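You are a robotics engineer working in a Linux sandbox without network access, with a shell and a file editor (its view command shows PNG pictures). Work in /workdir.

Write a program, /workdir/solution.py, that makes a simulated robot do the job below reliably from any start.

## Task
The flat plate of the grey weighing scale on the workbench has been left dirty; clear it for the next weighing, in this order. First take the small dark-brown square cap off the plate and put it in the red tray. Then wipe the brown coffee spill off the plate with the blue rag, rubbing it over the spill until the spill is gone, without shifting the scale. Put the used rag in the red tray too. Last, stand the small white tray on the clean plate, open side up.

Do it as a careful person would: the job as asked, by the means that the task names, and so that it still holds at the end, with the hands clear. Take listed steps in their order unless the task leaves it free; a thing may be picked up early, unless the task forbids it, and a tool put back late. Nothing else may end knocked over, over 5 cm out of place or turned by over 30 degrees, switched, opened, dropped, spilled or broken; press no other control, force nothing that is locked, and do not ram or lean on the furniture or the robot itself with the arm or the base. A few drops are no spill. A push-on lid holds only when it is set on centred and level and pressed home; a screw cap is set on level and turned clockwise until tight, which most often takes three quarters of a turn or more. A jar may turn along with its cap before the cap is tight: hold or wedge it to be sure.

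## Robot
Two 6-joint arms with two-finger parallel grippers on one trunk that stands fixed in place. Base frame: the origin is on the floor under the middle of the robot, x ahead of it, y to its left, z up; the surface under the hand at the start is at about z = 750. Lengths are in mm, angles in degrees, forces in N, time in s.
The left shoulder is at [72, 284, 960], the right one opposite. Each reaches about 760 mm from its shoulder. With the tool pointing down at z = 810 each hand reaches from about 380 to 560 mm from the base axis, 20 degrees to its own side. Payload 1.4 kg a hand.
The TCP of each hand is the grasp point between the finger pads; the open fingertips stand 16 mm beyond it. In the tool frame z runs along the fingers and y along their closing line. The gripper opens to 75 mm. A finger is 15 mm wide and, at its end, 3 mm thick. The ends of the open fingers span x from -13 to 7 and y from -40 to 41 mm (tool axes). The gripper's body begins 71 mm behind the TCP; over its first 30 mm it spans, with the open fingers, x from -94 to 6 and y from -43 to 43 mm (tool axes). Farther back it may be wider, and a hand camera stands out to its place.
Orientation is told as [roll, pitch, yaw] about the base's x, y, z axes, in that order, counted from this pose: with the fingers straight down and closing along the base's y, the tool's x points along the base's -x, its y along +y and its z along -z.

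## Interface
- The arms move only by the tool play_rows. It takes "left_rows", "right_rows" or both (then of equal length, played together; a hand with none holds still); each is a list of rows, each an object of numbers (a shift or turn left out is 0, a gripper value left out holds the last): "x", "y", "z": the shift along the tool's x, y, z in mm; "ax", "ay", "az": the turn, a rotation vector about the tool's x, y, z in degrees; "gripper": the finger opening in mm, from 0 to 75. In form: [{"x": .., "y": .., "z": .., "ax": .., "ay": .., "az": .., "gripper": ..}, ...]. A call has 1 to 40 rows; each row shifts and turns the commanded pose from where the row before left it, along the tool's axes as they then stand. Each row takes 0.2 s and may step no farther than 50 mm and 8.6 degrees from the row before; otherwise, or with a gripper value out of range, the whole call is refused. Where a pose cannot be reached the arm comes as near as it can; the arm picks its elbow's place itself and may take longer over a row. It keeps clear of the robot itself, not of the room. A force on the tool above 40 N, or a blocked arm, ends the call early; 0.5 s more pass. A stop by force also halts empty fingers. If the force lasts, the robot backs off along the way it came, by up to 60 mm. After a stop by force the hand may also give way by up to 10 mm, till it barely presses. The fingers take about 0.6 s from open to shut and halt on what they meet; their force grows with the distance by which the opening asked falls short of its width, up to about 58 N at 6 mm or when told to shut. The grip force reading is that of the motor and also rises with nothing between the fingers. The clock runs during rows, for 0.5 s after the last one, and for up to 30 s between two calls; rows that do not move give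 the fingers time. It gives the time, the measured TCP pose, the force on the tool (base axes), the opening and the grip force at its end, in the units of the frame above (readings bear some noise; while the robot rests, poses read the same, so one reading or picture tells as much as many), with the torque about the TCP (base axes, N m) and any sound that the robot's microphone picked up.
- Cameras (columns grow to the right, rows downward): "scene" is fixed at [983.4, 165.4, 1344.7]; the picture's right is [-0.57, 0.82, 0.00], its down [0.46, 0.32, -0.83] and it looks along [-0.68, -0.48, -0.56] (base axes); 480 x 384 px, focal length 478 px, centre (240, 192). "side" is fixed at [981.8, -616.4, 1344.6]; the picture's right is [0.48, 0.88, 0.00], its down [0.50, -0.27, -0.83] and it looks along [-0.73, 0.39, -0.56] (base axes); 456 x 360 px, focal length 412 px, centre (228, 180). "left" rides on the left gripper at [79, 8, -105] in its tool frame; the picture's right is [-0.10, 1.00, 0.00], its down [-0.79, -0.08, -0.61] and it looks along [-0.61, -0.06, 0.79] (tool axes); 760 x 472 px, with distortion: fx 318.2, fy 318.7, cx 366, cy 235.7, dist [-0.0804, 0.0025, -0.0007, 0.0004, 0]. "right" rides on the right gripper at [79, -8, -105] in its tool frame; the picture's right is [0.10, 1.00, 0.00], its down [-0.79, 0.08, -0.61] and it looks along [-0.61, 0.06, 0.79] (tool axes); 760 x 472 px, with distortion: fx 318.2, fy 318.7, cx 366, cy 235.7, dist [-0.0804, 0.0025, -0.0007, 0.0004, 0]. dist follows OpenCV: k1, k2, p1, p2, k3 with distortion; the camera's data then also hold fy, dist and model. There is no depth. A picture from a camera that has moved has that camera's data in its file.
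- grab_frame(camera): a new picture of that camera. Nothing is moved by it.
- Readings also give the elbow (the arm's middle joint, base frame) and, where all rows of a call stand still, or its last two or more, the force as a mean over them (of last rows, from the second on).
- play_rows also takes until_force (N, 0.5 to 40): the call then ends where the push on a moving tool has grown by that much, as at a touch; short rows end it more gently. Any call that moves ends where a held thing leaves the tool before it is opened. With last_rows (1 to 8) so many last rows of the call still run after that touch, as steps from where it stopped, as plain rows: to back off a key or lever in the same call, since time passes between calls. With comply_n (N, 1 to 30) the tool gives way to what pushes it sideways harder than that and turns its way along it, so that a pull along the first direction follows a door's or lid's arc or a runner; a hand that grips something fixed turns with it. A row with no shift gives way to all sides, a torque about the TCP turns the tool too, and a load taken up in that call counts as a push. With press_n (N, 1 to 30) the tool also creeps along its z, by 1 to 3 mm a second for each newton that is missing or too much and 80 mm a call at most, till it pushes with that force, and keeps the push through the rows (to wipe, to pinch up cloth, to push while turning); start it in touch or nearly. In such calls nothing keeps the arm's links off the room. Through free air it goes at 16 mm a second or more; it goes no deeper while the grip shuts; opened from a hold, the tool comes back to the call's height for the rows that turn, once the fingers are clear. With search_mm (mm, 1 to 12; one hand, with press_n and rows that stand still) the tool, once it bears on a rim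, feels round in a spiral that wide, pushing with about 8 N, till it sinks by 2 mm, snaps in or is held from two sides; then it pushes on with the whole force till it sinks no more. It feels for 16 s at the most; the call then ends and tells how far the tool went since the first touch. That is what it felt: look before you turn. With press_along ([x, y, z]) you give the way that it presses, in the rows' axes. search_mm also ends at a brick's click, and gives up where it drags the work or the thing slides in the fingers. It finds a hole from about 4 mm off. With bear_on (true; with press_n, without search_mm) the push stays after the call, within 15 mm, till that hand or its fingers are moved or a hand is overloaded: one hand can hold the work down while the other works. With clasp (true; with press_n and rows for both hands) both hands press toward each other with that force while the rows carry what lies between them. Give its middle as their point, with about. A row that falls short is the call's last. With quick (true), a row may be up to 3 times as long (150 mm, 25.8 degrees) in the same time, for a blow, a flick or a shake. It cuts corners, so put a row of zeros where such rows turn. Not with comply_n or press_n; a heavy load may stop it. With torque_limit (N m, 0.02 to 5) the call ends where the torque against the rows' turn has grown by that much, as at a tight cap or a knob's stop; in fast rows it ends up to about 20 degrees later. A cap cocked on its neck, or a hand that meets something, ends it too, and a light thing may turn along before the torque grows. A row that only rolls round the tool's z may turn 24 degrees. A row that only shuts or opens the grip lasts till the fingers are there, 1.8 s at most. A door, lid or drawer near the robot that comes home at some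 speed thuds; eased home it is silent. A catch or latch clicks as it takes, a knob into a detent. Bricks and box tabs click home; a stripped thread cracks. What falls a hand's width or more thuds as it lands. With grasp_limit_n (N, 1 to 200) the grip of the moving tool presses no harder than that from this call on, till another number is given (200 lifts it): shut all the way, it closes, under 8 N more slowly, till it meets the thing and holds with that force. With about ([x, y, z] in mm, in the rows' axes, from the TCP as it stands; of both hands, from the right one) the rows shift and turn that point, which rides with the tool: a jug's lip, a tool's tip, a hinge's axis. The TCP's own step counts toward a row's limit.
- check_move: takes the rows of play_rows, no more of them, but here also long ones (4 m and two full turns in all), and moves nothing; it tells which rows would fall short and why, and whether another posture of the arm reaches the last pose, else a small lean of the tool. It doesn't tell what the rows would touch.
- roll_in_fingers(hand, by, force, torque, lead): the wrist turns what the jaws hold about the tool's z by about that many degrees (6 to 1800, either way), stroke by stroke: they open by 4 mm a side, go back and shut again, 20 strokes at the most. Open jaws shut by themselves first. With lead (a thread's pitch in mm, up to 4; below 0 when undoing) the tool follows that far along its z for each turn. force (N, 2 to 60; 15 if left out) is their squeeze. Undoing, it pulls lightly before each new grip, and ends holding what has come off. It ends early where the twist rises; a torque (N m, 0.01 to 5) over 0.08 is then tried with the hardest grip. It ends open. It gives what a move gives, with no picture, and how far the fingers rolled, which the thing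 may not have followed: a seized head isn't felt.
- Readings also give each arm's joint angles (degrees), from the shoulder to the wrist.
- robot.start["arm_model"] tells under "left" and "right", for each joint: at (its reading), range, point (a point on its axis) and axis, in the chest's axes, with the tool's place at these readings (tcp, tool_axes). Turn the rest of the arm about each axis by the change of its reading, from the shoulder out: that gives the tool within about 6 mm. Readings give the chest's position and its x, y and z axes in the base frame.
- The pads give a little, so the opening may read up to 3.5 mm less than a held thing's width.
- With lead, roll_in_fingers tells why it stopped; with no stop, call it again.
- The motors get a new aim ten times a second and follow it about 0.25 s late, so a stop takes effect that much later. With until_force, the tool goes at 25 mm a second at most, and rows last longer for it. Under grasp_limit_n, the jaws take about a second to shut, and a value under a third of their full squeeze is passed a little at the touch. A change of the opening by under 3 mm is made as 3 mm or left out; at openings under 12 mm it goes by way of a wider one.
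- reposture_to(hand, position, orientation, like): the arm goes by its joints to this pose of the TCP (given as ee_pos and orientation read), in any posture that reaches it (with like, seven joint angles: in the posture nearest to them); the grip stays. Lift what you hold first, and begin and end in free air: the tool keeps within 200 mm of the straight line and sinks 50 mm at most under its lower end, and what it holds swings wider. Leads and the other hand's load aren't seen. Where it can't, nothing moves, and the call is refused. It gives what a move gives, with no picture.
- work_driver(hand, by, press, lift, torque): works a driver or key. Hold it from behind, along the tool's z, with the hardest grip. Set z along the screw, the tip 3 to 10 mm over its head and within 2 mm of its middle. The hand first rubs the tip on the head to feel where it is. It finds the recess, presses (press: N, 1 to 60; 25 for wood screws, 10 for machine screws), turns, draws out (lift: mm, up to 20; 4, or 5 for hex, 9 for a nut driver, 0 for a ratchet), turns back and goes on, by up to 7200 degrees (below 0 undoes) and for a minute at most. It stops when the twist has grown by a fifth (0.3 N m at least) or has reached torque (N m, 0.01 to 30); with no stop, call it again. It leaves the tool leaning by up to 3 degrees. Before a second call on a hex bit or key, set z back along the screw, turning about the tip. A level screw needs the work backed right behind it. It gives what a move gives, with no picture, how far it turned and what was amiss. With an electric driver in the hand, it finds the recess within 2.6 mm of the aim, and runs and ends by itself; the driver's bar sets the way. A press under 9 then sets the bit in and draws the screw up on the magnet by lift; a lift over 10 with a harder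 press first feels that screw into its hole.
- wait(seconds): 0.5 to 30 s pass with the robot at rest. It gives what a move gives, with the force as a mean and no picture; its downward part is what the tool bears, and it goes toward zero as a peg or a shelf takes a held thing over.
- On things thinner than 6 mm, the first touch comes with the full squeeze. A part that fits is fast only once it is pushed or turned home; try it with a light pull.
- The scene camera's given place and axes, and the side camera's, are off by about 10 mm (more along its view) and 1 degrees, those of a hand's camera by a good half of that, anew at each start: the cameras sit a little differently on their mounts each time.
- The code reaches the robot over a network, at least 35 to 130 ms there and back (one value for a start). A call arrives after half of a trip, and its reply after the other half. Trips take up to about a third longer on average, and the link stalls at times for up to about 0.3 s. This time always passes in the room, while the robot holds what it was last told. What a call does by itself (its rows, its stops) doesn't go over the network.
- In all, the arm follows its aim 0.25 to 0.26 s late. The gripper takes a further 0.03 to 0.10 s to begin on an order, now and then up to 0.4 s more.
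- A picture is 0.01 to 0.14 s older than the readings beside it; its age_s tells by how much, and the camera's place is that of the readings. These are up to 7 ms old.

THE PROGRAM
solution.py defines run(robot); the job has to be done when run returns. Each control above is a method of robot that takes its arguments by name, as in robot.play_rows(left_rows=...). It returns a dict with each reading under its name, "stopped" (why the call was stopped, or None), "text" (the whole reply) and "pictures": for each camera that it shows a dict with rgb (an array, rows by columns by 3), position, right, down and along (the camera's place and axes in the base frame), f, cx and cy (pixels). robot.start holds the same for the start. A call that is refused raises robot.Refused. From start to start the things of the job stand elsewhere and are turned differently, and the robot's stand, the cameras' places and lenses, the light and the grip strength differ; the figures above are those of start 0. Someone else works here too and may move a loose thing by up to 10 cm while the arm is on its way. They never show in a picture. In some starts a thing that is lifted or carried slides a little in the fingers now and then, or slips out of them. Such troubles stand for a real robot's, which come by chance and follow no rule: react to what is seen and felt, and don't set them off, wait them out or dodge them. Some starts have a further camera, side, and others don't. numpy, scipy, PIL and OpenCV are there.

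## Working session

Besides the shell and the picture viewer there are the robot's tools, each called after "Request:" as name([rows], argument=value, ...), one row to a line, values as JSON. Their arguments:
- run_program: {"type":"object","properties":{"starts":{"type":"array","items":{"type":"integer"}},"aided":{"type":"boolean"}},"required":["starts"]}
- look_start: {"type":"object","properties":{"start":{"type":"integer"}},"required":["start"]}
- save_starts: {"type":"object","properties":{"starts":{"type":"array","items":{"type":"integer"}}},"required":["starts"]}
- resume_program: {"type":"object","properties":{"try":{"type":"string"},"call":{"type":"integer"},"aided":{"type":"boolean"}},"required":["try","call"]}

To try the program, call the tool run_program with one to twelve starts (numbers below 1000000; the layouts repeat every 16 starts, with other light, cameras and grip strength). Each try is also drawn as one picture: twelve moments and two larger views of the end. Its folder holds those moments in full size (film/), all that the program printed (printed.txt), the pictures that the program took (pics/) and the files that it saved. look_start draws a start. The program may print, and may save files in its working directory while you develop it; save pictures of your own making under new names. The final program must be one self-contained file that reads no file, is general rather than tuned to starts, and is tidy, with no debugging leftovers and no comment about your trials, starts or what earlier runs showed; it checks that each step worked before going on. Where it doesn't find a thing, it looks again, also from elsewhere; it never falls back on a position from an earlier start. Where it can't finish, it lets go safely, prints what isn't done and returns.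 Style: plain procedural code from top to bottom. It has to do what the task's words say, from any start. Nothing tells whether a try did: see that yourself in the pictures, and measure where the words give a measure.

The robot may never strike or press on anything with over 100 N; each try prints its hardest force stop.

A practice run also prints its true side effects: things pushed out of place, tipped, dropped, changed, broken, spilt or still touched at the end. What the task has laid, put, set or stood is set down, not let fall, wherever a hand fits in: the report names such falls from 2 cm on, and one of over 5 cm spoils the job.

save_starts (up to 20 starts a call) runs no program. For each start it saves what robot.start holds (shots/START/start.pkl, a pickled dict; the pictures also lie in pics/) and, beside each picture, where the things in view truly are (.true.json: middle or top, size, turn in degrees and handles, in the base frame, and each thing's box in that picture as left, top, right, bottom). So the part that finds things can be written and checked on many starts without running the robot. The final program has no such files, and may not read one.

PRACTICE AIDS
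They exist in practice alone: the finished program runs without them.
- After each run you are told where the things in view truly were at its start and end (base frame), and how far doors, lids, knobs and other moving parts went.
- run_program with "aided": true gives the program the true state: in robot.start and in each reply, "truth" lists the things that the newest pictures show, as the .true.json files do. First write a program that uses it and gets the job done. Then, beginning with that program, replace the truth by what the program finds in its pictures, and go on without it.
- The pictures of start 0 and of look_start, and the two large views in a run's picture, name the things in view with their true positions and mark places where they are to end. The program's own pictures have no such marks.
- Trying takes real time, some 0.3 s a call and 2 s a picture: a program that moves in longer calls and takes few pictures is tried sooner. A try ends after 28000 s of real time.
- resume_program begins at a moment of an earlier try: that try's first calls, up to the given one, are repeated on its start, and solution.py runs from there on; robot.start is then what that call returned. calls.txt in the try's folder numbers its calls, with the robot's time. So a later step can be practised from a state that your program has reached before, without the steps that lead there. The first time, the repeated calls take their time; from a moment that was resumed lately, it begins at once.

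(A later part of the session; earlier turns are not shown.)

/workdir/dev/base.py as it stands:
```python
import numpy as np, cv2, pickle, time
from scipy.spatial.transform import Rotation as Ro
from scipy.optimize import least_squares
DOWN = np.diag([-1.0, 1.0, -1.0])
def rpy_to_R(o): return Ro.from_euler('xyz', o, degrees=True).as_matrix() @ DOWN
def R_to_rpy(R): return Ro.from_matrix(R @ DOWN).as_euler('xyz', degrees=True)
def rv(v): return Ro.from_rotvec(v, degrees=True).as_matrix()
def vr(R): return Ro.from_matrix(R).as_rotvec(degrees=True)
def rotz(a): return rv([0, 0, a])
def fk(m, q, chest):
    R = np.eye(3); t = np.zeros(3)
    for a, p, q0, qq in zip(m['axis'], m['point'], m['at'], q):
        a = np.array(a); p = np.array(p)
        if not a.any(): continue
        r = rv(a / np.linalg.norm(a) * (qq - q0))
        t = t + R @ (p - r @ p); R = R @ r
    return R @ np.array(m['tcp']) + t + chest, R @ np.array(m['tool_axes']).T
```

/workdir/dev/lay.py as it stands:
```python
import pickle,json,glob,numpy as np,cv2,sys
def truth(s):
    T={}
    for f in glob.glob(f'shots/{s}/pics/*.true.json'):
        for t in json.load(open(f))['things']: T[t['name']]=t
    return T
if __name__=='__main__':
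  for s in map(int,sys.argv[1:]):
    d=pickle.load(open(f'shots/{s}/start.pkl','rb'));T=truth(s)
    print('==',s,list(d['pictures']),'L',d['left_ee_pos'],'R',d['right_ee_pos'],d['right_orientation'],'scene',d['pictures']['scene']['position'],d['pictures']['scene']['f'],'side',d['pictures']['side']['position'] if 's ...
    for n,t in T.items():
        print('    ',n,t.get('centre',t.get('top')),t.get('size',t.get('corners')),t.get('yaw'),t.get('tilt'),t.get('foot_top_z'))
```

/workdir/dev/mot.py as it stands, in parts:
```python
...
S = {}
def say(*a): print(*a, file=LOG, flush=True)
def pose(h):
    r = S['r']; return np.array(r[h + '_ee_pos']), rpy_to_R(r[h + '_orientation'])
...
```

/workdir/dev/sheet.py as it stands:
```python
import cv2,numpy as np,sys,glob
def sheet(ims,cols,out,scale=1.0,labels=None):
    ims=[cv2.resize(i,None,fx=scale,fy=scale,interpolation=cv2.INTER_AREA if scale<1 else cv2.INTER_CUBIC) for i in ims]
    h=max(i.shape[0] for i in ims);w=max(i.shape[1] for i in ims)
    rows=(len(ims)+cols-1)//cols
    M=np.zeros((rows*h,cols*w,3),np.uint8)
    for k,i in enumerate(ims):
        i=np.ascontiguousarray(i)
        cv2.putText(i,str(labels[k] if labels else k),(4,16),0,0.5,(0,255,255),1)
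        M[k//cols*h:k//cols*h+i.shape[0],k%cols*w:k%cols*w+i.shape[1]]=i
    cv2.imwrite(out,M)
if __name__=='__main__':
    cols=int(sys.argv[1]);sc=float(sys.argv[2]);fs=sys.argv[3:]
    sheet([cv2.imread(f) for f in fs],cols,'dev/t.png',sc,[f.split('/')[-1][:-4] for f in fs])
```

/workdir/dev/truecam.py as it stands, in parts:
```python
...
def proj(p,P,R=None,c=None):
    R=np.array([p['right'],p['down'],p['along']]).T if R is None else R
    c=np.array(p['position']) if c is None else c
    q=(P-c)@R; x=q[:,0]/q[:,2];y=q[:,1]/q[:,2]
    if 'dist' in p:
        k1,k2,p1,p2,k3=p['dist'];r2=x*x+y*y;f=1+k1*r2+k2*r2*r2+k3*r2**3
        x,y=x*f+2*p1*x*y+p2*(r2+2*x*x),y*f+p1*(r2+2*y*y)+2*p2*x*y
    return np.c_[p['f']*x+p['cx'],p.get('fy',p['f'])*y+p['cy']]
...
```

```bash
cd /workdir; grep -v "^      " runs/006_start22/log.txt | cut -c1-190; grep rag runs/006_start22/log.txt | cut -c1-220|tail -12; python3 dev/sheet.py 4 0.6 runs/006_start22/pics/*_right.png
```

```text
   2.2 go [408.5, -294.4, 853.4] [0.1, 0.2, -43.7] F [-8.1, -0.3, 0.6] gap 75.0 0.0  
   3.0 fix [410.2, -292.0, 850.1] [-0.3, 0.2, -44.0] F [-7.0, -0.2, 0.2] gap 75.0 0.1  
   3.8 fix [412.2, -292.4, 851.2] [0.1, -0.1, -44.1] F [2.1, 1.0, -0.4] gap 75.0 0.1  
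   5.7 go [415.4, -293.1, 795.8] [0.6, -0.8, -44.1] F [-0.1, -0.7, 1.5] gap 75.0 0.0  
   6.6 fix [411.0, -292.6, 792.5] [0.0, -0.1, -44.0] F [-4.0, 0.2, 1.3] gap 75.0 0.0  
  11.0 close [409.8, -292.8, 792.0] [-0.2, 0.1, -44.1] F [-0.3, -0.1, 1.5] gap 26.8 17.2  
  12.7 go [407.3, -293.2, 841.8] [-1.1, 1.2, -44.1] F [-0.8, 0.0, -2.5] gap 26.8 17.5  
  14.6 go [318.9, -235.1, 850.1] [0.2, -0.3, -0.2] F [4.5, 1.1, -0.9] gap 26.8 16.2  
  15.4 fix [313.5, -235.4, 846.1] [-0.3, -0.1, 0.2] F [3.9, 0.8, -0.6] gap 26.8 16.9  
  19.3 go [317.0, -234.8, 781.0] [-0.1, -0.6, 0.1] F [2.2, 0.5, -1.4] gap 26.8 17.3 stopped in row 16 (right hand): the force on the tool changed by as much as was asked; the commanded pose 
  20.4 open [316.7, -234.6, 780.8] [-0.1, -0.6, 0.1] F [1.0, 0.0, 0.8] gap 49.8 0.0  
  22.2 go [312.0, -236.6, 851.5] [-0.1, 0.5, 0.0] F [1.3, 1.4, -2.4] gap 49.8 0.0  
  24.1 go [259.5, -388.4, 853.4] [0.2, 0.2, -0.2] F [2.3, -0.7, 0.7] gap 59.7 0.2  
  25.3 go [262.3, -389.6, 789.3] [-0.3, -1.2, 0.0] F [-0.5, 0.9, 2.6] gap 59.7 0.0  
  26.1 fix [257.4, -386.8, 785.6] [0.0, -0.1, 0.0] F [0.7, -0.2, 1.1] gap 59.7 0.1  
  28.2 go [255.9, -385.9, 768.0] [0.3, 0.6, 0.1] F [1.5, -0.7, -0.4] gap 59.7 0.1 stopped in row 7 (right hand): the force on the tool changed by as much as was asked; the commanded pose now
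  29.4 press [256.9, -386.8, 766.8] [0.1, 0.2, 0.0] F [-0.9, 0.6, 5.6] gap 59.7 0.0  
  32.0 pinch [256.8, -387.3, 766.0] [-0.2, 0.4, 0.3] F [-1.3, -0.2, 8.1] gap 1.7 55.6  
  33.8 go [253.7, -385.8, 821.0] [0.7, 0.8, 0.1] F [-0.6, 1.0, -3.1] gap 1.7 55.3  
  36.2 go [259.0, -387.1, 931.0] [0.3, 0.0, 0.1] F [-2.4, 1.5, -2.6] gap 1.7 56.1  
  39.2 go [450.2, -355.6, 935.5] [-0.1, -1.0, -0.2] F [-10.2, 0.8, -2.5] gap 1.7 55.9  
  41.9 go [451.9, -353.8, 810.3] [-0.2, -0.5, -0.1] F [-2.6, -0.1, 1.1] gap 1.7 56.3  
  42.7 fix [450.5, -353.2, 808.5] [-0.2, -0.1, 0.0] F [-3.1, 0.5, 1.4] gap 1.7 55.8  
  45.3 go [450.7, -353.7, 786.4] [-0.2, -0.1, 0.0] F [1.0, -0.1, 0.1] gap 1.7 55.7 stopped in row 9 (right hand): the force on the tool changed by as much as was asked; the commanded pose no
  51.6 wipe [460.8, -347.6, 784.3] [0.1, -2.1, -0.1] F [5.9, 1.2, 9.2] gap 1.7 55.8  
  54.0 go [443.1, -355.2, 900.4] [-0.1, 3.0, -0.2] F [-0.9, 1.1, -2.6] gap 1.7 56.0  
  56.4 go [454.8, -355.8, 821.2] [-0.3, -1.7, 0.1] F [-3.5, 0.9, 1.7] gap 1.7 55.6  
  57.2 fix [450.5, -353.3, 807.8] [0.0, -0.2, 0.3] F [0.1, -0.5, 3.5] gap 1.7 55.5  
  58.1 go [449.5, -353.6, 806.9] [0.0, 0.0, 0.3] F [0.2, -0.2, -0.6] gap 1.7 55.9 stopped in row 1 (right hand): the force on the tool changed by as much as was asked; the commanded pose now
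  63.9 wipe [459.9, -344.9, 785.0] [0.6, -1.6, 0.3] F [5.8, 1.8, 8.5] gap 1.7 55.8  
  66.4 go [442.2, -356.1, 900.4] [0.2, 2.9, -0.3] F [-3.3, 1.2, -3.6] gap 1.7 56.0  
  69.5 go [273.3, -238.0, 940.5] [-0.3, -0.7, 0.5] F [4.5, -0.3, 1.5] gap 1.7 55.7  
  70.3 fix [268.9, -235.4, 937.5] [-0.4, 0.0, 0.0] F [2.2, 0.8, 0.9] gap 1.7 56.2  
  74.4 go [270.9, -234.3, 790.1] [-0.4, -0.3, -0.1] F [0.0, -0.5, 2.5] gap 1.7 56.1  
  75.8 open [270.7, -234.3, 790.1] [-0.3, -0.2, -0.1] F [-1.1, -1.7, 1.9] gap 39.7 0.0  
  78.5 go [267.8, -236.8, 930.3] [-0.5, 0.8, -0.4] F [-0.1, 0.9, -3.3] gap 39.7 0.1  
  79.9 go [300.0, -234.6, 970.8] [0.3, -0.7, -0.1] F [-4.8, -0.1, -2.1] gap 74.7 0.1  
       {'name': 'cleaning rag', 'centre': [255.0, -378.0, 776.0], 'corners': [[324.0, -420.0, 751.0], [340.0, -334.0, 751.0], [183.0, -328.0, 751.0], [175.0, -399.0, 800.0]], 'top_z': 814.0, 'lies_open': 0.54}
       {'name': 'cleaning rag', 'centre': [260.0, -388.0, 877.0], 'corners': [[199.0, -424.0, 899.0], [321.0, -422.0, 900.0], [298.0, -358.0, 838.0], [201.0, -389.0, 822.0]], 'top_z': 923.0, 'lies_open': 0.24}
       {'name': 'cleaning rag', 'centre': [451.0, -360.0, 883.0], 'corners': [[393.0, -397.0, 904.0], [509.0, -395.0, 905.0], [490.0, -327.0, 845.0], [394.0, -361.0, 827.0]], 'top_z': 929.0, 'lies_open': 0.23}
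       {'name': 'cleaning rag', 'centre': [452.0, -345.0, 781.0], 'corners': [[506.0, -397.0, 773.0], [533.0, -312.0, 772.0], [375.0, -322.0, 773.0], [390.0, -378.0, 779.0]], 'top_z': 808.0, 'lies_open': 0.43}
       {'name': 'cleaning rag', 'centre': [452.0, -345.0, 774.0], 'corners': [[507.0, -395.0, 769.0], [534.0, -312.0, 775.0], [376.0, -323.0, 775.0], [384.0, -380.0, 778.0]], 'top_z': 788.0, 'lies_open': 0.44}
       {'name': 'cleaning rag', 'centre': [462.0, -339.0, 773.0], 'corners': [[514.0, -392.0, 769.0], [545.0, -306.0, 777.0], [386.0, -310.0, 771.0], [400.0, -383.0, 773.0]], 'top_z': 788.0, 'lies_open': 0.45}
       {'name': 'cleaning rag', 'centre': [445.0, -359.0, 847.0], 'corners': [[405.0, -403.0, 865.0], [513.0, -382.0, 869.0], [481.0, -326.0, 809.0], [376.0, -360.0, 825.0]], 'top_z': 894.0, 'lies_open': 0.24}
       {'name': 'cleaning rag', 'centre': [455.0, -333.0, 774.0], 'corners': [[401.0, -383.0, 776.0], [513.0, -373.0, 771.0], [538.0, -304.0, 777.0], [381.0, -310.0, 777.0]], 'top_z': 788.0, 'lies_open': 0.42}
       {'name': 'cleaning rag', 'centre': [444.0, -359.0, 847.0], 'corners': [[399.0, -402.0, 865.0], [513.0, -381.0, 874.0], [480.0, -324.0, 810.0], [375.0, -356.0, 825.0]], 'top_z': 893.0, 'lies_open': 0.25}
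       {'name': 'cleaning rag', 'centre': [271.0, -242.0, 885.0], 'corners': [[220.0, -283.0, 902.0], [340.0, -263.0, 916.0], [309.0, -212.0, 847.0], [202.0, -237.0, 860.0]], 'top_z': 930.0, 'lies_open': 0.22}
       {'name': 'cleaning rag', 'centre': [273.0, -232.0, 769.0], 'corners': [[223.0, -279.0, 764.0], [338.0, -268.0, 762.0], [345.0, -195.0, 795.0], [199.0, -221.0, 764.0]], 'top_z': 795.0, 'lies_open': 0.42}
       {'name': 'cleaning rag', 'centre': [272.0, -233.0, 768.0], 'corners': [[219.0, -279.0, 764.0], [338.0, -270.0, 759.0], [345.0, -198.0, 796.0], [199.0, -221.0, 764.0]], 'top_z': 796.0, 'lies_open': 0.43}
```

View /workdir/dev/t.png

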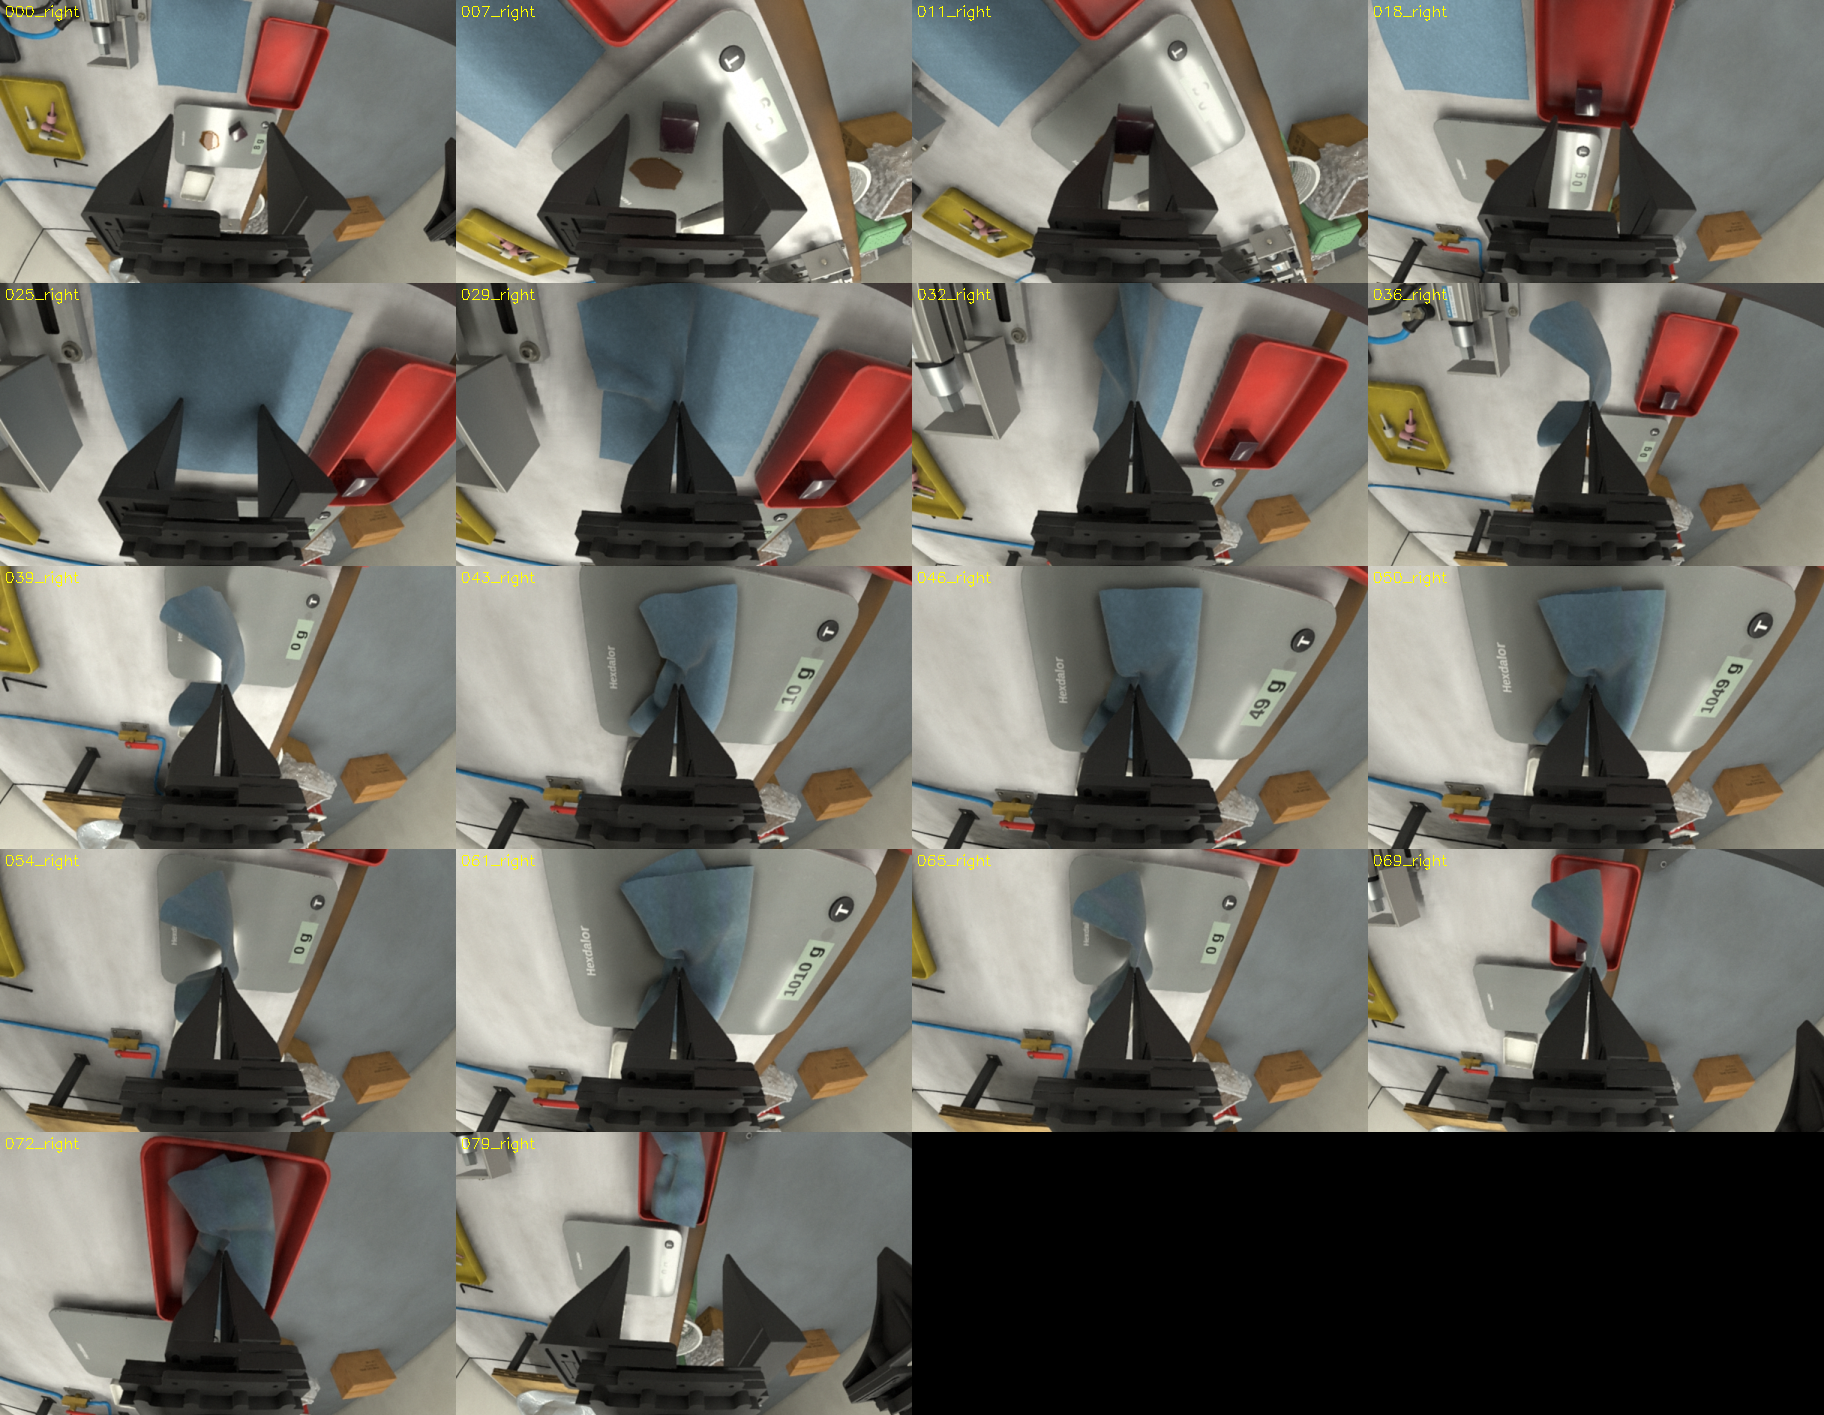

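```bash
cd /workdir; python3 -c "
import cv2,glob,sys
sys.path.insert(0,'dev')
from sheet import sheet
fs=sorted(glob.glob('runs/006_start22/pics/*_scene.png'))
sheet([cv2.imread(f)[70:300,110:340] for f in fs],5,'dev/t.png',1.5,[f[-13:] for f in fs])"; grep -m1 stopped runs/006_start22/log.txt
```

```text
  19.3 go [317.0, -234.8, 781.0] [-0.1, -0.6, 0.1] F [2.2, 0.5, -1.4] gap 26.8 17.3 stopped in row 16 (right hand): the force on the tool changed by as much as was asked; the commanded pose now lies on the row's line, as far along as the tool got {'stopped in row 16 (right hand)': "the force on the tool changed by as much as was asked; the commanded pose now lies on the row's line, as far along as the tool got"}
```

View /workdir/dev/t.png

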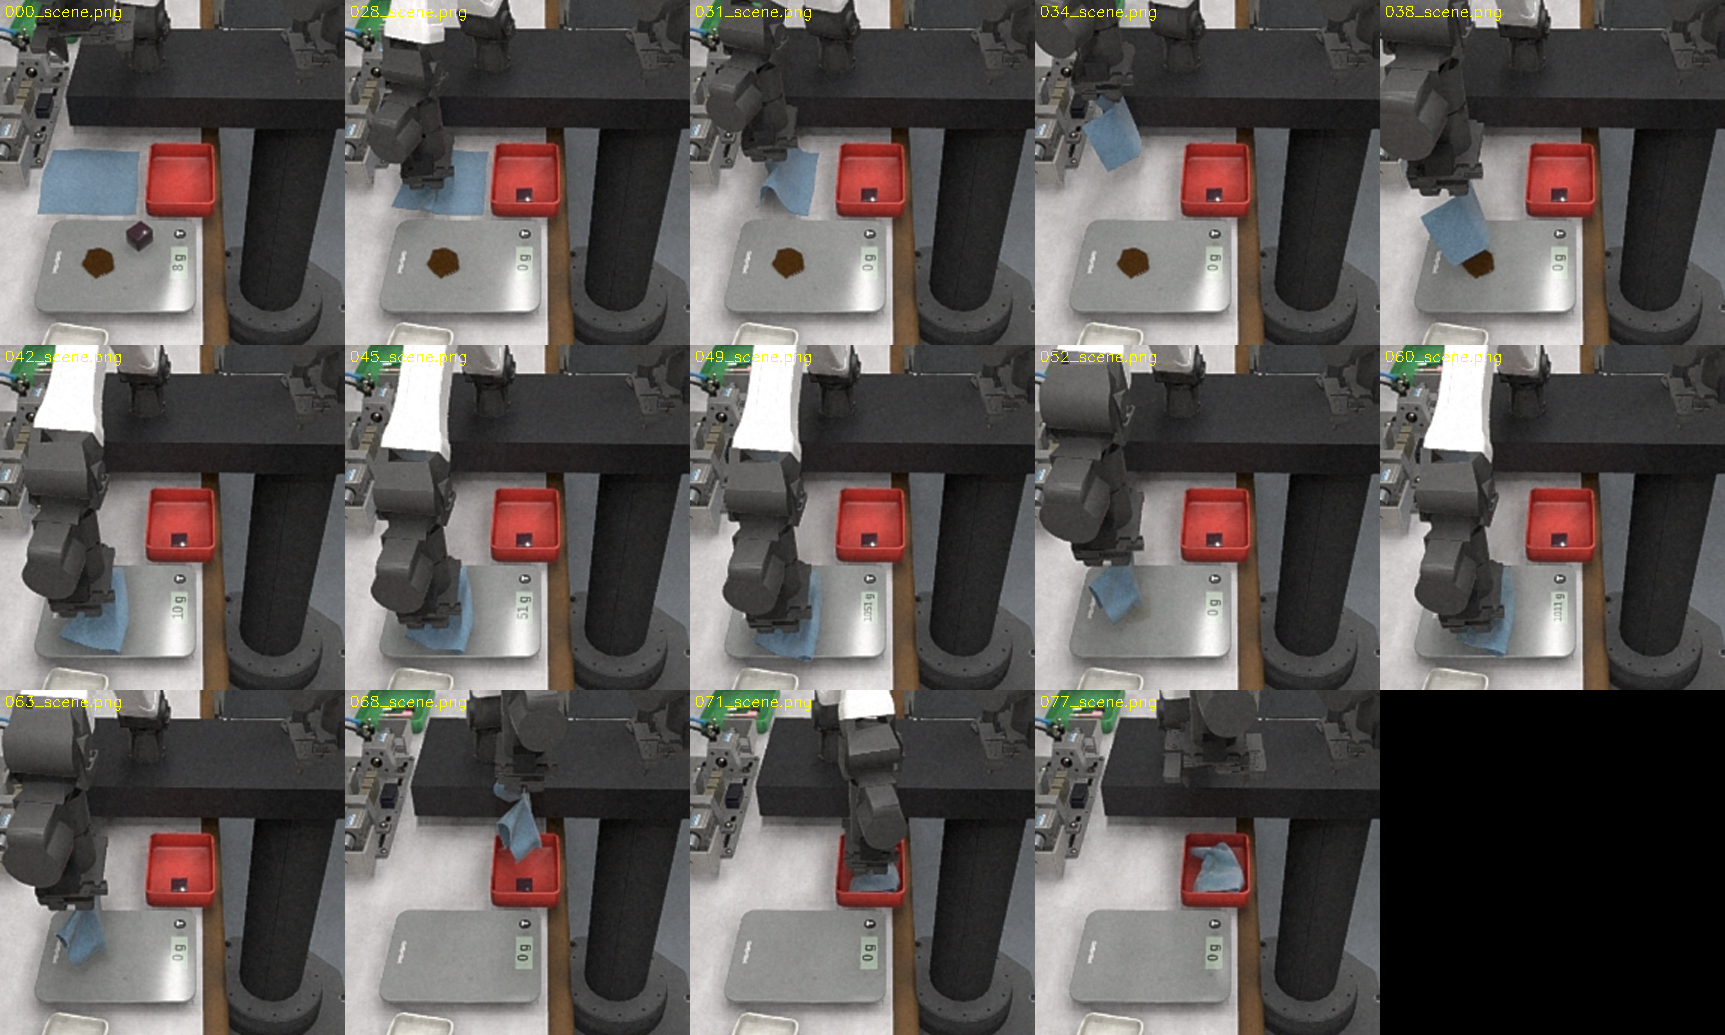

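```bash
cd /workdir
python3 - <<'E'
import pickle,cv2,sys
sys.path.insert(0,'dev')
from sheet import sheet
ims=[]
for s,c in ((11,'scene'),(13,'scene'),(2,'side'),(6,'scene'),(0,'side'),(5,'side')):
    im=pickle.load(open(f'shots/{s}/start.pkl','rb'))['pictures'][c]['rgb'][...,::-1].copy()
    ims.append(cv2.copyMakeBorder(im,0,400-im.shape[0],0,500-im.shape[1],0))
sheet(ims,3,'dev/t.png',1.0)
E
cat > dev/exp.py <<'E'
def run(robot):
    S['r'] = robot.start; h = 'right'
    m = robot.start['arm_model'][h]
    def check(pts):
        p, R = pose(h); rows = []
        for p1, R1 in pts:
            s = R.T @ (np.array(p1) - p); w = vr(R.T @ R1)
            rows.append(dict(zip(('x', 'y', 'z', 'ax', 'ay', 'az'), map(float, np.r_[s, w])))); p, R = np.array(p1), R1
        return robot.check_move(right_rows=rows)['text']
    for y, yaw, pitch in ((-300, 0, 0), (-300, 45, 0), (-300, 90, 0), (-300, -90, 0), (-300, 0, 25), (-300, 0, -25)):
        for z in (770, 790, 820, 860, 900, 950):
            R = rpy_to_R([0, pitch, yaw]); lo, hi = 100, 330; why = ''
            for k in range(7):
                x = (lo + hi) / 2; t = check([([330, y, z], R), ([x, y, z], R)])
                if 'every row' in t: hi = x
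                else: lo = x; why = t
            say(y, yaw, pitch, z, 'xmin', round(hi), why[28:140])
    for yaw in (-90, 0):
        for z in (770, 820, 860):
            R = rpy_to_R([0, 0, yaw]); lo, hi = -330, -600; why = ''
            for k in range(7):
                y = (lo + hi) / 2; t = check([([330, -450, 900], rpy_to_R([0, 0, yaw / 2])), ([200, -600, z], R), ([60, -600, z], R), ([60, y, z], R)])
                if 'every row' in t: hi = y
                else: lo = y; why = t
            say('end', yaw, z, 'ymax', round(hi), why[28:140])
E
cat dev/base.py dev/mot.py dev/exp.py > solution.py
```

```text
(no output)
```

Request:
run_program(starts=[22])

```text
start 22: the program ran to its end; ended at 32 s after 294 calls; force stops 0; side effects: none; picture: runs/007_start22/film.png
truly, at the start (base frame, mm): square bottle cap middle [411.0, -293.0, 781.0], turned 136.0 degrees; reject tray middle [270.0, -235.0, 767.0], turned -180.0 degrees; cleaning rag middle [258.0, -388.0, 751.0], its own corners [[337.0, -306.0, 751.0], [180.0, -309.0, 751.0], [181.0, -466.0, 753.0], [338.0, -463.0, 751.0]], 100% lying open; weighing tray middle [621.0, -370.0, 760.0], turned -9.0 degrees; kitchen scale pan top [450.0, -338.0, 768.0], turned -180.0 degrees; kitchen scale tare button middle [395.0, -234.0, 769.0], slid to -0.0 (shut 0.0, open 2.0); staking pin middle [139.0, -535.0, 796.0], slid to -0.0 (shut 0.0, open 6.0); kitchen scale middle [450.0, -320.0, 759.0], turned -180.0 degrees; right press trigger middle [73.0, -498.0, 785.0], slid to -0.0 (shut 0.0, open 3.0)
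truly, at the end (base frame, mm): square bottle cap middle [411.0, -293.0, 781.0], turned 136.0 degrees; reject tray middle [270.0, -235.0, 767.0], turned -180.0 degrees; cleaning rag middle [258.0, -388.0, 751.0], its own corners [[337.0, -306.0, 751.0], [180.0, -309.0, 751.0], [181.0, -466.0, 753.0], [338.0, -463.0, 751.0]], 100% lying open; weighing tray middle [621.0, -370.0, 760.0], turned -9.0 degrees; kitchen scale pan top [450.0, -338.0, 768.0], turned -180.0 degrees; kitchen scale tare button middle [395.0, -234.0, 769.0], slid to -0.0 (shut 0.0, open 2.0); staking pin middle [139.0, -535.0, 796.0], slid to -0.0 (shut 0.0, open 6.0); kitchen scale middle [450.0, -320.0, 759.0], turned -180.0 degrees; right press trigger middle [73.0, -498.0, 785.0], slid to -0.0 (shut 0.0, open 3.0)
truly, parts that move: kitchen scale tare button slides from 0 (shut) to 2 (open) mm: -0 at the start, -0 to -0 on the way, -0 at the end; staking pin slides from 0 (shut) to 6 (open) mm: -0 at the start, -0 to -0 on the way, -0 at the end; right press trigger slides from 0 (shut) to 3 (open) mm: -0 at the start, -0 to -0 on the way, -0 at the end
```

View /workdir/dev/t.png

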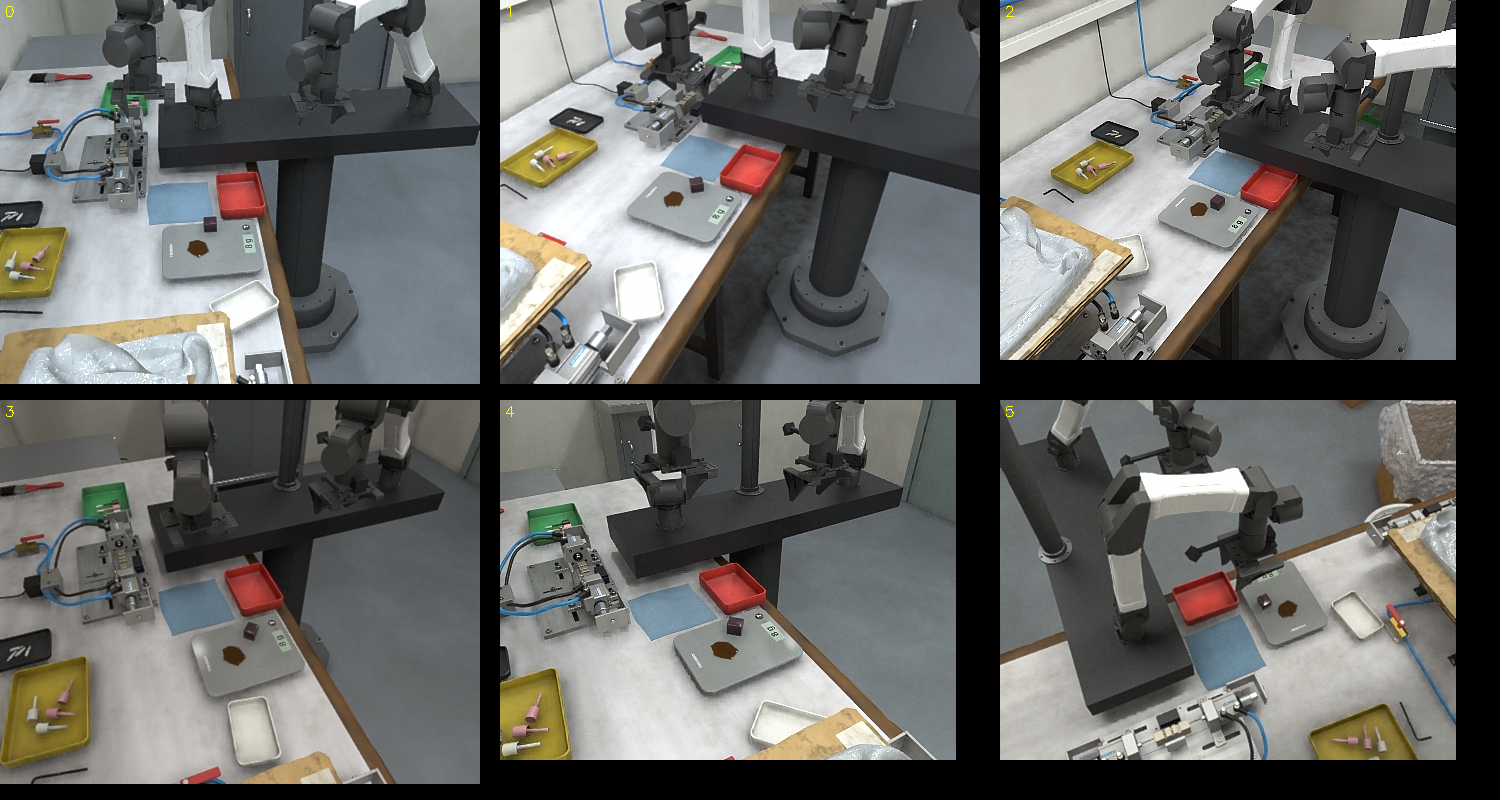

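```bash
cd /workdir; cut -c1-130 runs/007_start22/log.txt
```

```text
-300 0 0 770 xmin 204  row 2 (row 2: the arm would meet the robot's body; short by 4.0 mm and 0.0 degrees; no clear posture reache
-300 0 0 790 xmin 202  row 2 (row 2: the arm would meet the robot's body; short by 5.0 mm and 0.0 degrees; no clear posture reache
-300 0 0 820 xmin 226  row 2 (row 2: the arm would meet the robot's body; short by 5.0 mm and 0.0 degrees; no clear posture reache
-300 0 0 860 xmin 226  row 2 (row 2: the arm would meet the robot's body; short by 3.0 mm and 0.0 degrees; no clear posture reache
-300 0 0 900 xmin 211  row 2 (row 2: the arm would meet the robot's body; short by 4.0 mm and 0.0 degrees; no clear posture reache
-300 0 0 950 xmin 159  row 2 (row 2: the arm would meet the robot's body; short by 4.0 mm and 0.0 degrees; no clear posture reache
-300 45 0 770 xmin 211  row 2 (row 2: the arm would meet the robot's body; short by 4.0 mm and 0.0 degrees; no clear posture reach
-300 45 0 790 xmin 211  row 2 (row 2: the arm would meet the robot's body; short by 4.0 mm and 0.0 degrees; no clear posture reach
-300 45 0 820 xmin 206  row 2 (row 2: the arm would meet the robot's body; short by 4.0 mm and 0.0 degrees; no clear posture reach
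-300 45 0 860 xmin 197  row 2 (row 2: the arm would meet the robot's body; short by 4.0 mm and 0.0 degrees; no clear posture reach
-300 45 0 900 xmin 163  row 2 (row 2: the arm would meet the robot's body; short by 4.0 mm and 0.0 degrees; no clear posture reach
-300 45 0 950 xmin 158  row 2 (row 2: the arm would meet the robot's body; short by 5.0 mm and 0.0 degrees; no clear posture reach
-300 90 0 770 xmin 226  row 2 (row 2: the arm would meet the robot's body; short by 5.0 mm and 0.0 degrees; no clear posture reach
-300 90 0 790 xmin 226  row 2 (row 2: the arm would meet the robot's body; short by 5.0 mm and 0.0 degrees; no clear posture reach
-300 90 0 820 xmin 219  row 2 (row 2: the arm would meet the robot's body; short by 4.0 mm and 0.0 degrees; no clear posture reach
-300 90 0 860 xmin 204  row 2 (row 2: the arm would meet the robot's body; short by 5.0 mm and 0.0 degrees; no clear posture reach
-300 90 0 900 xmin 190  row 2 (row 2: the arm would meet the robot's body; short by 3.0 mm and 0.0 degrees; no clear posture reach
-300 90 0 950 xmin 174  row 2 (row 2: the arm would meet the robot's body; short by 4.0 mm and 0.0 degrees; no clear posture reach
-300 -90 0 770 xmin 226  row 2 (row 2: the arm would meet the robot's body; short by 5.0 mm and 0.0 degrees; no clear posture reac
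-300 -90 0 790 xmin 226  row 2 (row 2: the arm would meet the robot's body; short by 5.0 mm and 0.0 degrees; no clear posture reac
-300 -90 0 820 xmin 219  row 2 (row 2: the arm would meet the robot's body; short by 4.0 mm and 0.0 degrees; no clear posture reac
-300 -90 0 860 xmin 204  row 2 (row 2: the arm would meet the robot's body; short by 5.0 mm and 0.0 degrees; no clear posture reac
-300 -90 0 900 xmin 192  row 2 (row 2: the arm would meet the robot's body; short by 3.0 mm and 0.0 degrees; no clear posture reac
-300 -90 0 950 xmin 175  row 2 (row 2: the arm would meet the robot's body; short by 4.0 mm and 0.0 degrees; no clear posture reac
-300 0 25 770 xmin 158  row 2 (row 2: the arm would meet the robot's body; short by 5.0 mm and 0.0 degrees; no clear posture reach
-300 0 25 790 xmin 168  row 2 (row 2: the arm would meet the robot's body; short by 4.0 mm and 0.0 degrees; no clear posture reach
-300 0 25 820 xmin 175  row 2 (row 2: the arm would meet the robot's body; short by 4.0 mm and 0.0 degrees; no clear posture reach
-300 0 25 860 xmin 175  row 2 (row 2: the arm would meet the robot's body; short by 4.0 mm and 0.0 degrees; no clear posture reach
-300 0 25 900 xmin 152  row 2 (row 2: the arm would meet the robot's body; short by 6.0 mm and 0.0 degrees; no clear posture reach
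-300 0 25 950 xmin 330  row 1, 2 (row 1: joint 4 at its end (1 is at the shoulder); short by 29.0 mm and 8.0 degrees; no clear pos
-300 0 -25 770 xmin 307  row 2 (row 2: the arm would meet the robot's body; short by 3.0 mm and 0.0 degrees; no clear posture reac
-300 0 -25 790 xmin 307  row 2 (row 2: the arm would meet the robot's body; short by 3.0 mm and 0.0 degrees; no clear posture reac
-300 0 -25 820 xmin 246  row 2 (row 2: the arm would meet the robot's body; short by 4.0 mm and 0.0 degrees; no clear posture reac
-300 0 -25 860 xmin 262  row 2 (row 2: the arm would meet the robot's body; short by 6.0 mm and 0.0 degrees; no clear posture reac
-300 0 -25 900 xmin 269  row 2 (row 2: the arm would meet the robot's body; short by 4.0 mm and 0.0 degrees; no clear posture reac
-300 0 -25 950 xmin 237  row 2 (row 2: the arm would meet the robot's body; short by 4.0 mm and 0.0 degrees; no clear posture reac
end -90 770 ymax -492  row 4 (row 4: the arm would meet the robot's body; short by 3.0 mm and 0.0 degrees; no clear posture reache
end -90 820 ymax -465  row 4 (row 4: the arm would meet the robot's body; short by 4.0 mm and 0.0 degrees; no clear posture reache
end -90 860 ymax -463  row 4 (row 4: the arm would meet the robot's body; short by 4.0 mm and 0.0 degrees; no clear posture reache
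end 0 770 ymax -495  row 4 (row 4: the arm would meet the robot's body; short by 6.0 mm and 0.0 degrees; no clear posture reaches 
end 0 820 ymax -488  row 4 (row 4: the arm would meet the robot's body; short by 4.0 mm and 0.0 degrees; no clear posture reaches 
end 0 860 ymax -476  row 4 (row 4: the arm would meet the robot's body; short by 4.0 mm and 0.0 degrees; no clear posture reaches 
```

```bash
cd /workdir; cat > dev/tri.py <<'E'
from fit0 import *
np.set_printoptions(precision=0,suppress=True)
def tri(obs):
    ps=[(pickle.load(open(f'shots/{s}/start.pkl','rb'))['pictures'][c],u,np.array([-50,0,0]) if s==2 else 0) for s,c,u in obs]
    r=least_squares(lambda X:np.concatenate([proj(p,(X+o)[None])[0]-u for p,u,o in ps]),[400,-300,800.]);return r.x,r.fun
print('board',tri([(11,'scene',(229,310)),(13,'scene',(90,252)),(2,'side',(133,252)),(0,'side',(355,308)),(6,'scene',(320,351))]))
print('beam fr top',tri([(11,'scene',(160,146)),(6,'scene',(163,153)),(0,'side',(131,155)),(5,'side',(194,264))]))
print('beam fr bot',tri([(11,'scene',(160,167)),(6,'scene',(166,173)),(0,'side',(133,177)),(5,'side',(194,277))]))
print('beam br top',tri([(6,'scene',(148,106)),(0,'side',(108,116)),(5,'side',(88,302))]))
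print('press corner top',tri([(11,'scene',(135,194)),(6,'scene',(153,207)),(0,'side',(125,207)),(5,'side',(262,278))]))
E
python3 dev/tri.py
```

```text
board (array([ 750., -311.,  913.]), array([  1.,   1.,   1.,  11., -11.,  -4.,  -4.,  -4.,   2.,  -6.]))
beam fr top (array([ 172., -432.,  870.]), array([ 5.,  2., -2., -2., -2., -1.,  2.,  1.]))
beam fr bot (array([ 169., -435.,  805.]), array([ 7.,  1., -3., -3., -2.,  0.,  3.,  1.]))
beam br top (array([ -64., -419.,  860.]), array([ 1., -1., -0.,  0.,  1.,  1.]))
press corner top (array([ 304., -494.,  826.]), array([ 5.,  1., -4., -1., -3.,  2., -0., -3.]))
```

```bash
cd /workdir
python3 - <<'E'
import pickle,numpy as np,cv2,sys,glob
sys.path.insert(0,'dev')
from fit0 import *
np.set_printoptions(precision=1,suppress=True,linewidth=200)
d=pickle.load(open('runs/005_start0/log.pkl','rb'))
print([(e['r']['right_ee_pos'],[t['centre'][:2] for t in e['truth'] if t['name']=='weighing tray']) for e in d['log'][:17]])
m=d['model']['right']
p=d['log'][0]['pic'];r=d['log'][0]['r'];R=rpy_to_R(r['right_orientation'])
np.set_printoptions(precision=3)
for e in d['log'][:3]:
    p=e['pic'];r=e['r'];R=rpy_to_R(r['right_orientation']);print(R.T@(p['position']-np.array(r['right_ee_pos'])),R.T@p['right'],R.T@p['along'])
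err=[np.r_[fk(m,e['r']['right_joint angles'],np.array([0,0,960.]))[0]-e['r']['right_ee_pos'],vr(fk(m,e['r']['right_joint angles'],0)[1].T@rpy_to_R(e['r']['right_orientation']))] for e in d['log']]
print('fk err',np.abs(err).max(0))
ims=[]
for s in (0,7,11,22):
    d=pickle.load(open(f'runs/005_start{s}/log.pkl','rb'))
    M=np.max([e['pic']['rgb'].min(2) for e in d['log'][:4]],0)
    ims.append(cv2.cvtColor(M[150:290,240:520],8))
sheet(ims,2,'dev/t.png',2.5)
E
```

```text
[([259.6, -362.5, 1026.2], [[663.0, -336.0]]), ([376.7, -319.4, 980.0], [[663.0, -336.0]]), ([419.9, -320.4, 902.9], [[663.0, -336.0]]), ([421.5, -320.3, 853.9], [[663.0, -336.0]]), ([449.2, -320.4, 860.9], [[663.0, -336.0]]), ([450.0, -318.1, 861.9], [[663.0, -336.0]]), ([449.7, -318.9, 857.2], [[663.0, -336.0]]), ([449.7, -320.8, 856.3], [[663.0, -336.0]]), ([469.2, -320.1, 856.5], [[663.0, -336.0]]), ([417.8, -319.9, 881.8], [[663.0, -336.0]]), ([419.3, -319.4, 876.2], [[663.0, -336.0]]), ([301.2, -300.4, 898.8], [[663.0, -336.0]]), ([300.7, -380.5, 883.1], [[663.0, -336.0]]), ([300.4, -240.4, 879.3], [[663.0, -336.0]]), ([539.0, -330.3, 884.5], [[663.0, -336.0]]), ([600.3, -331.4, 857.0], [[663.0, -336.0]]), ([616.1, -332.0, 811.7], [[651.0, -255.0]])]
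[  78.998   -7.552 -105.236] [ 0.097  0.995 -0.003] [-0.607  0.061  0.792]
[  78.769   -8.057 -105.375] [ 0.097  0.995 -0.002] [-0.608  0.061  0.792]
[  79.236   -8.072 -105.145] [ 0.097  0.995 -0.003] [-0.608  0.062  0.791]
fk err [0.399 0.462 0.323 0.096 0.1   0.107]
```

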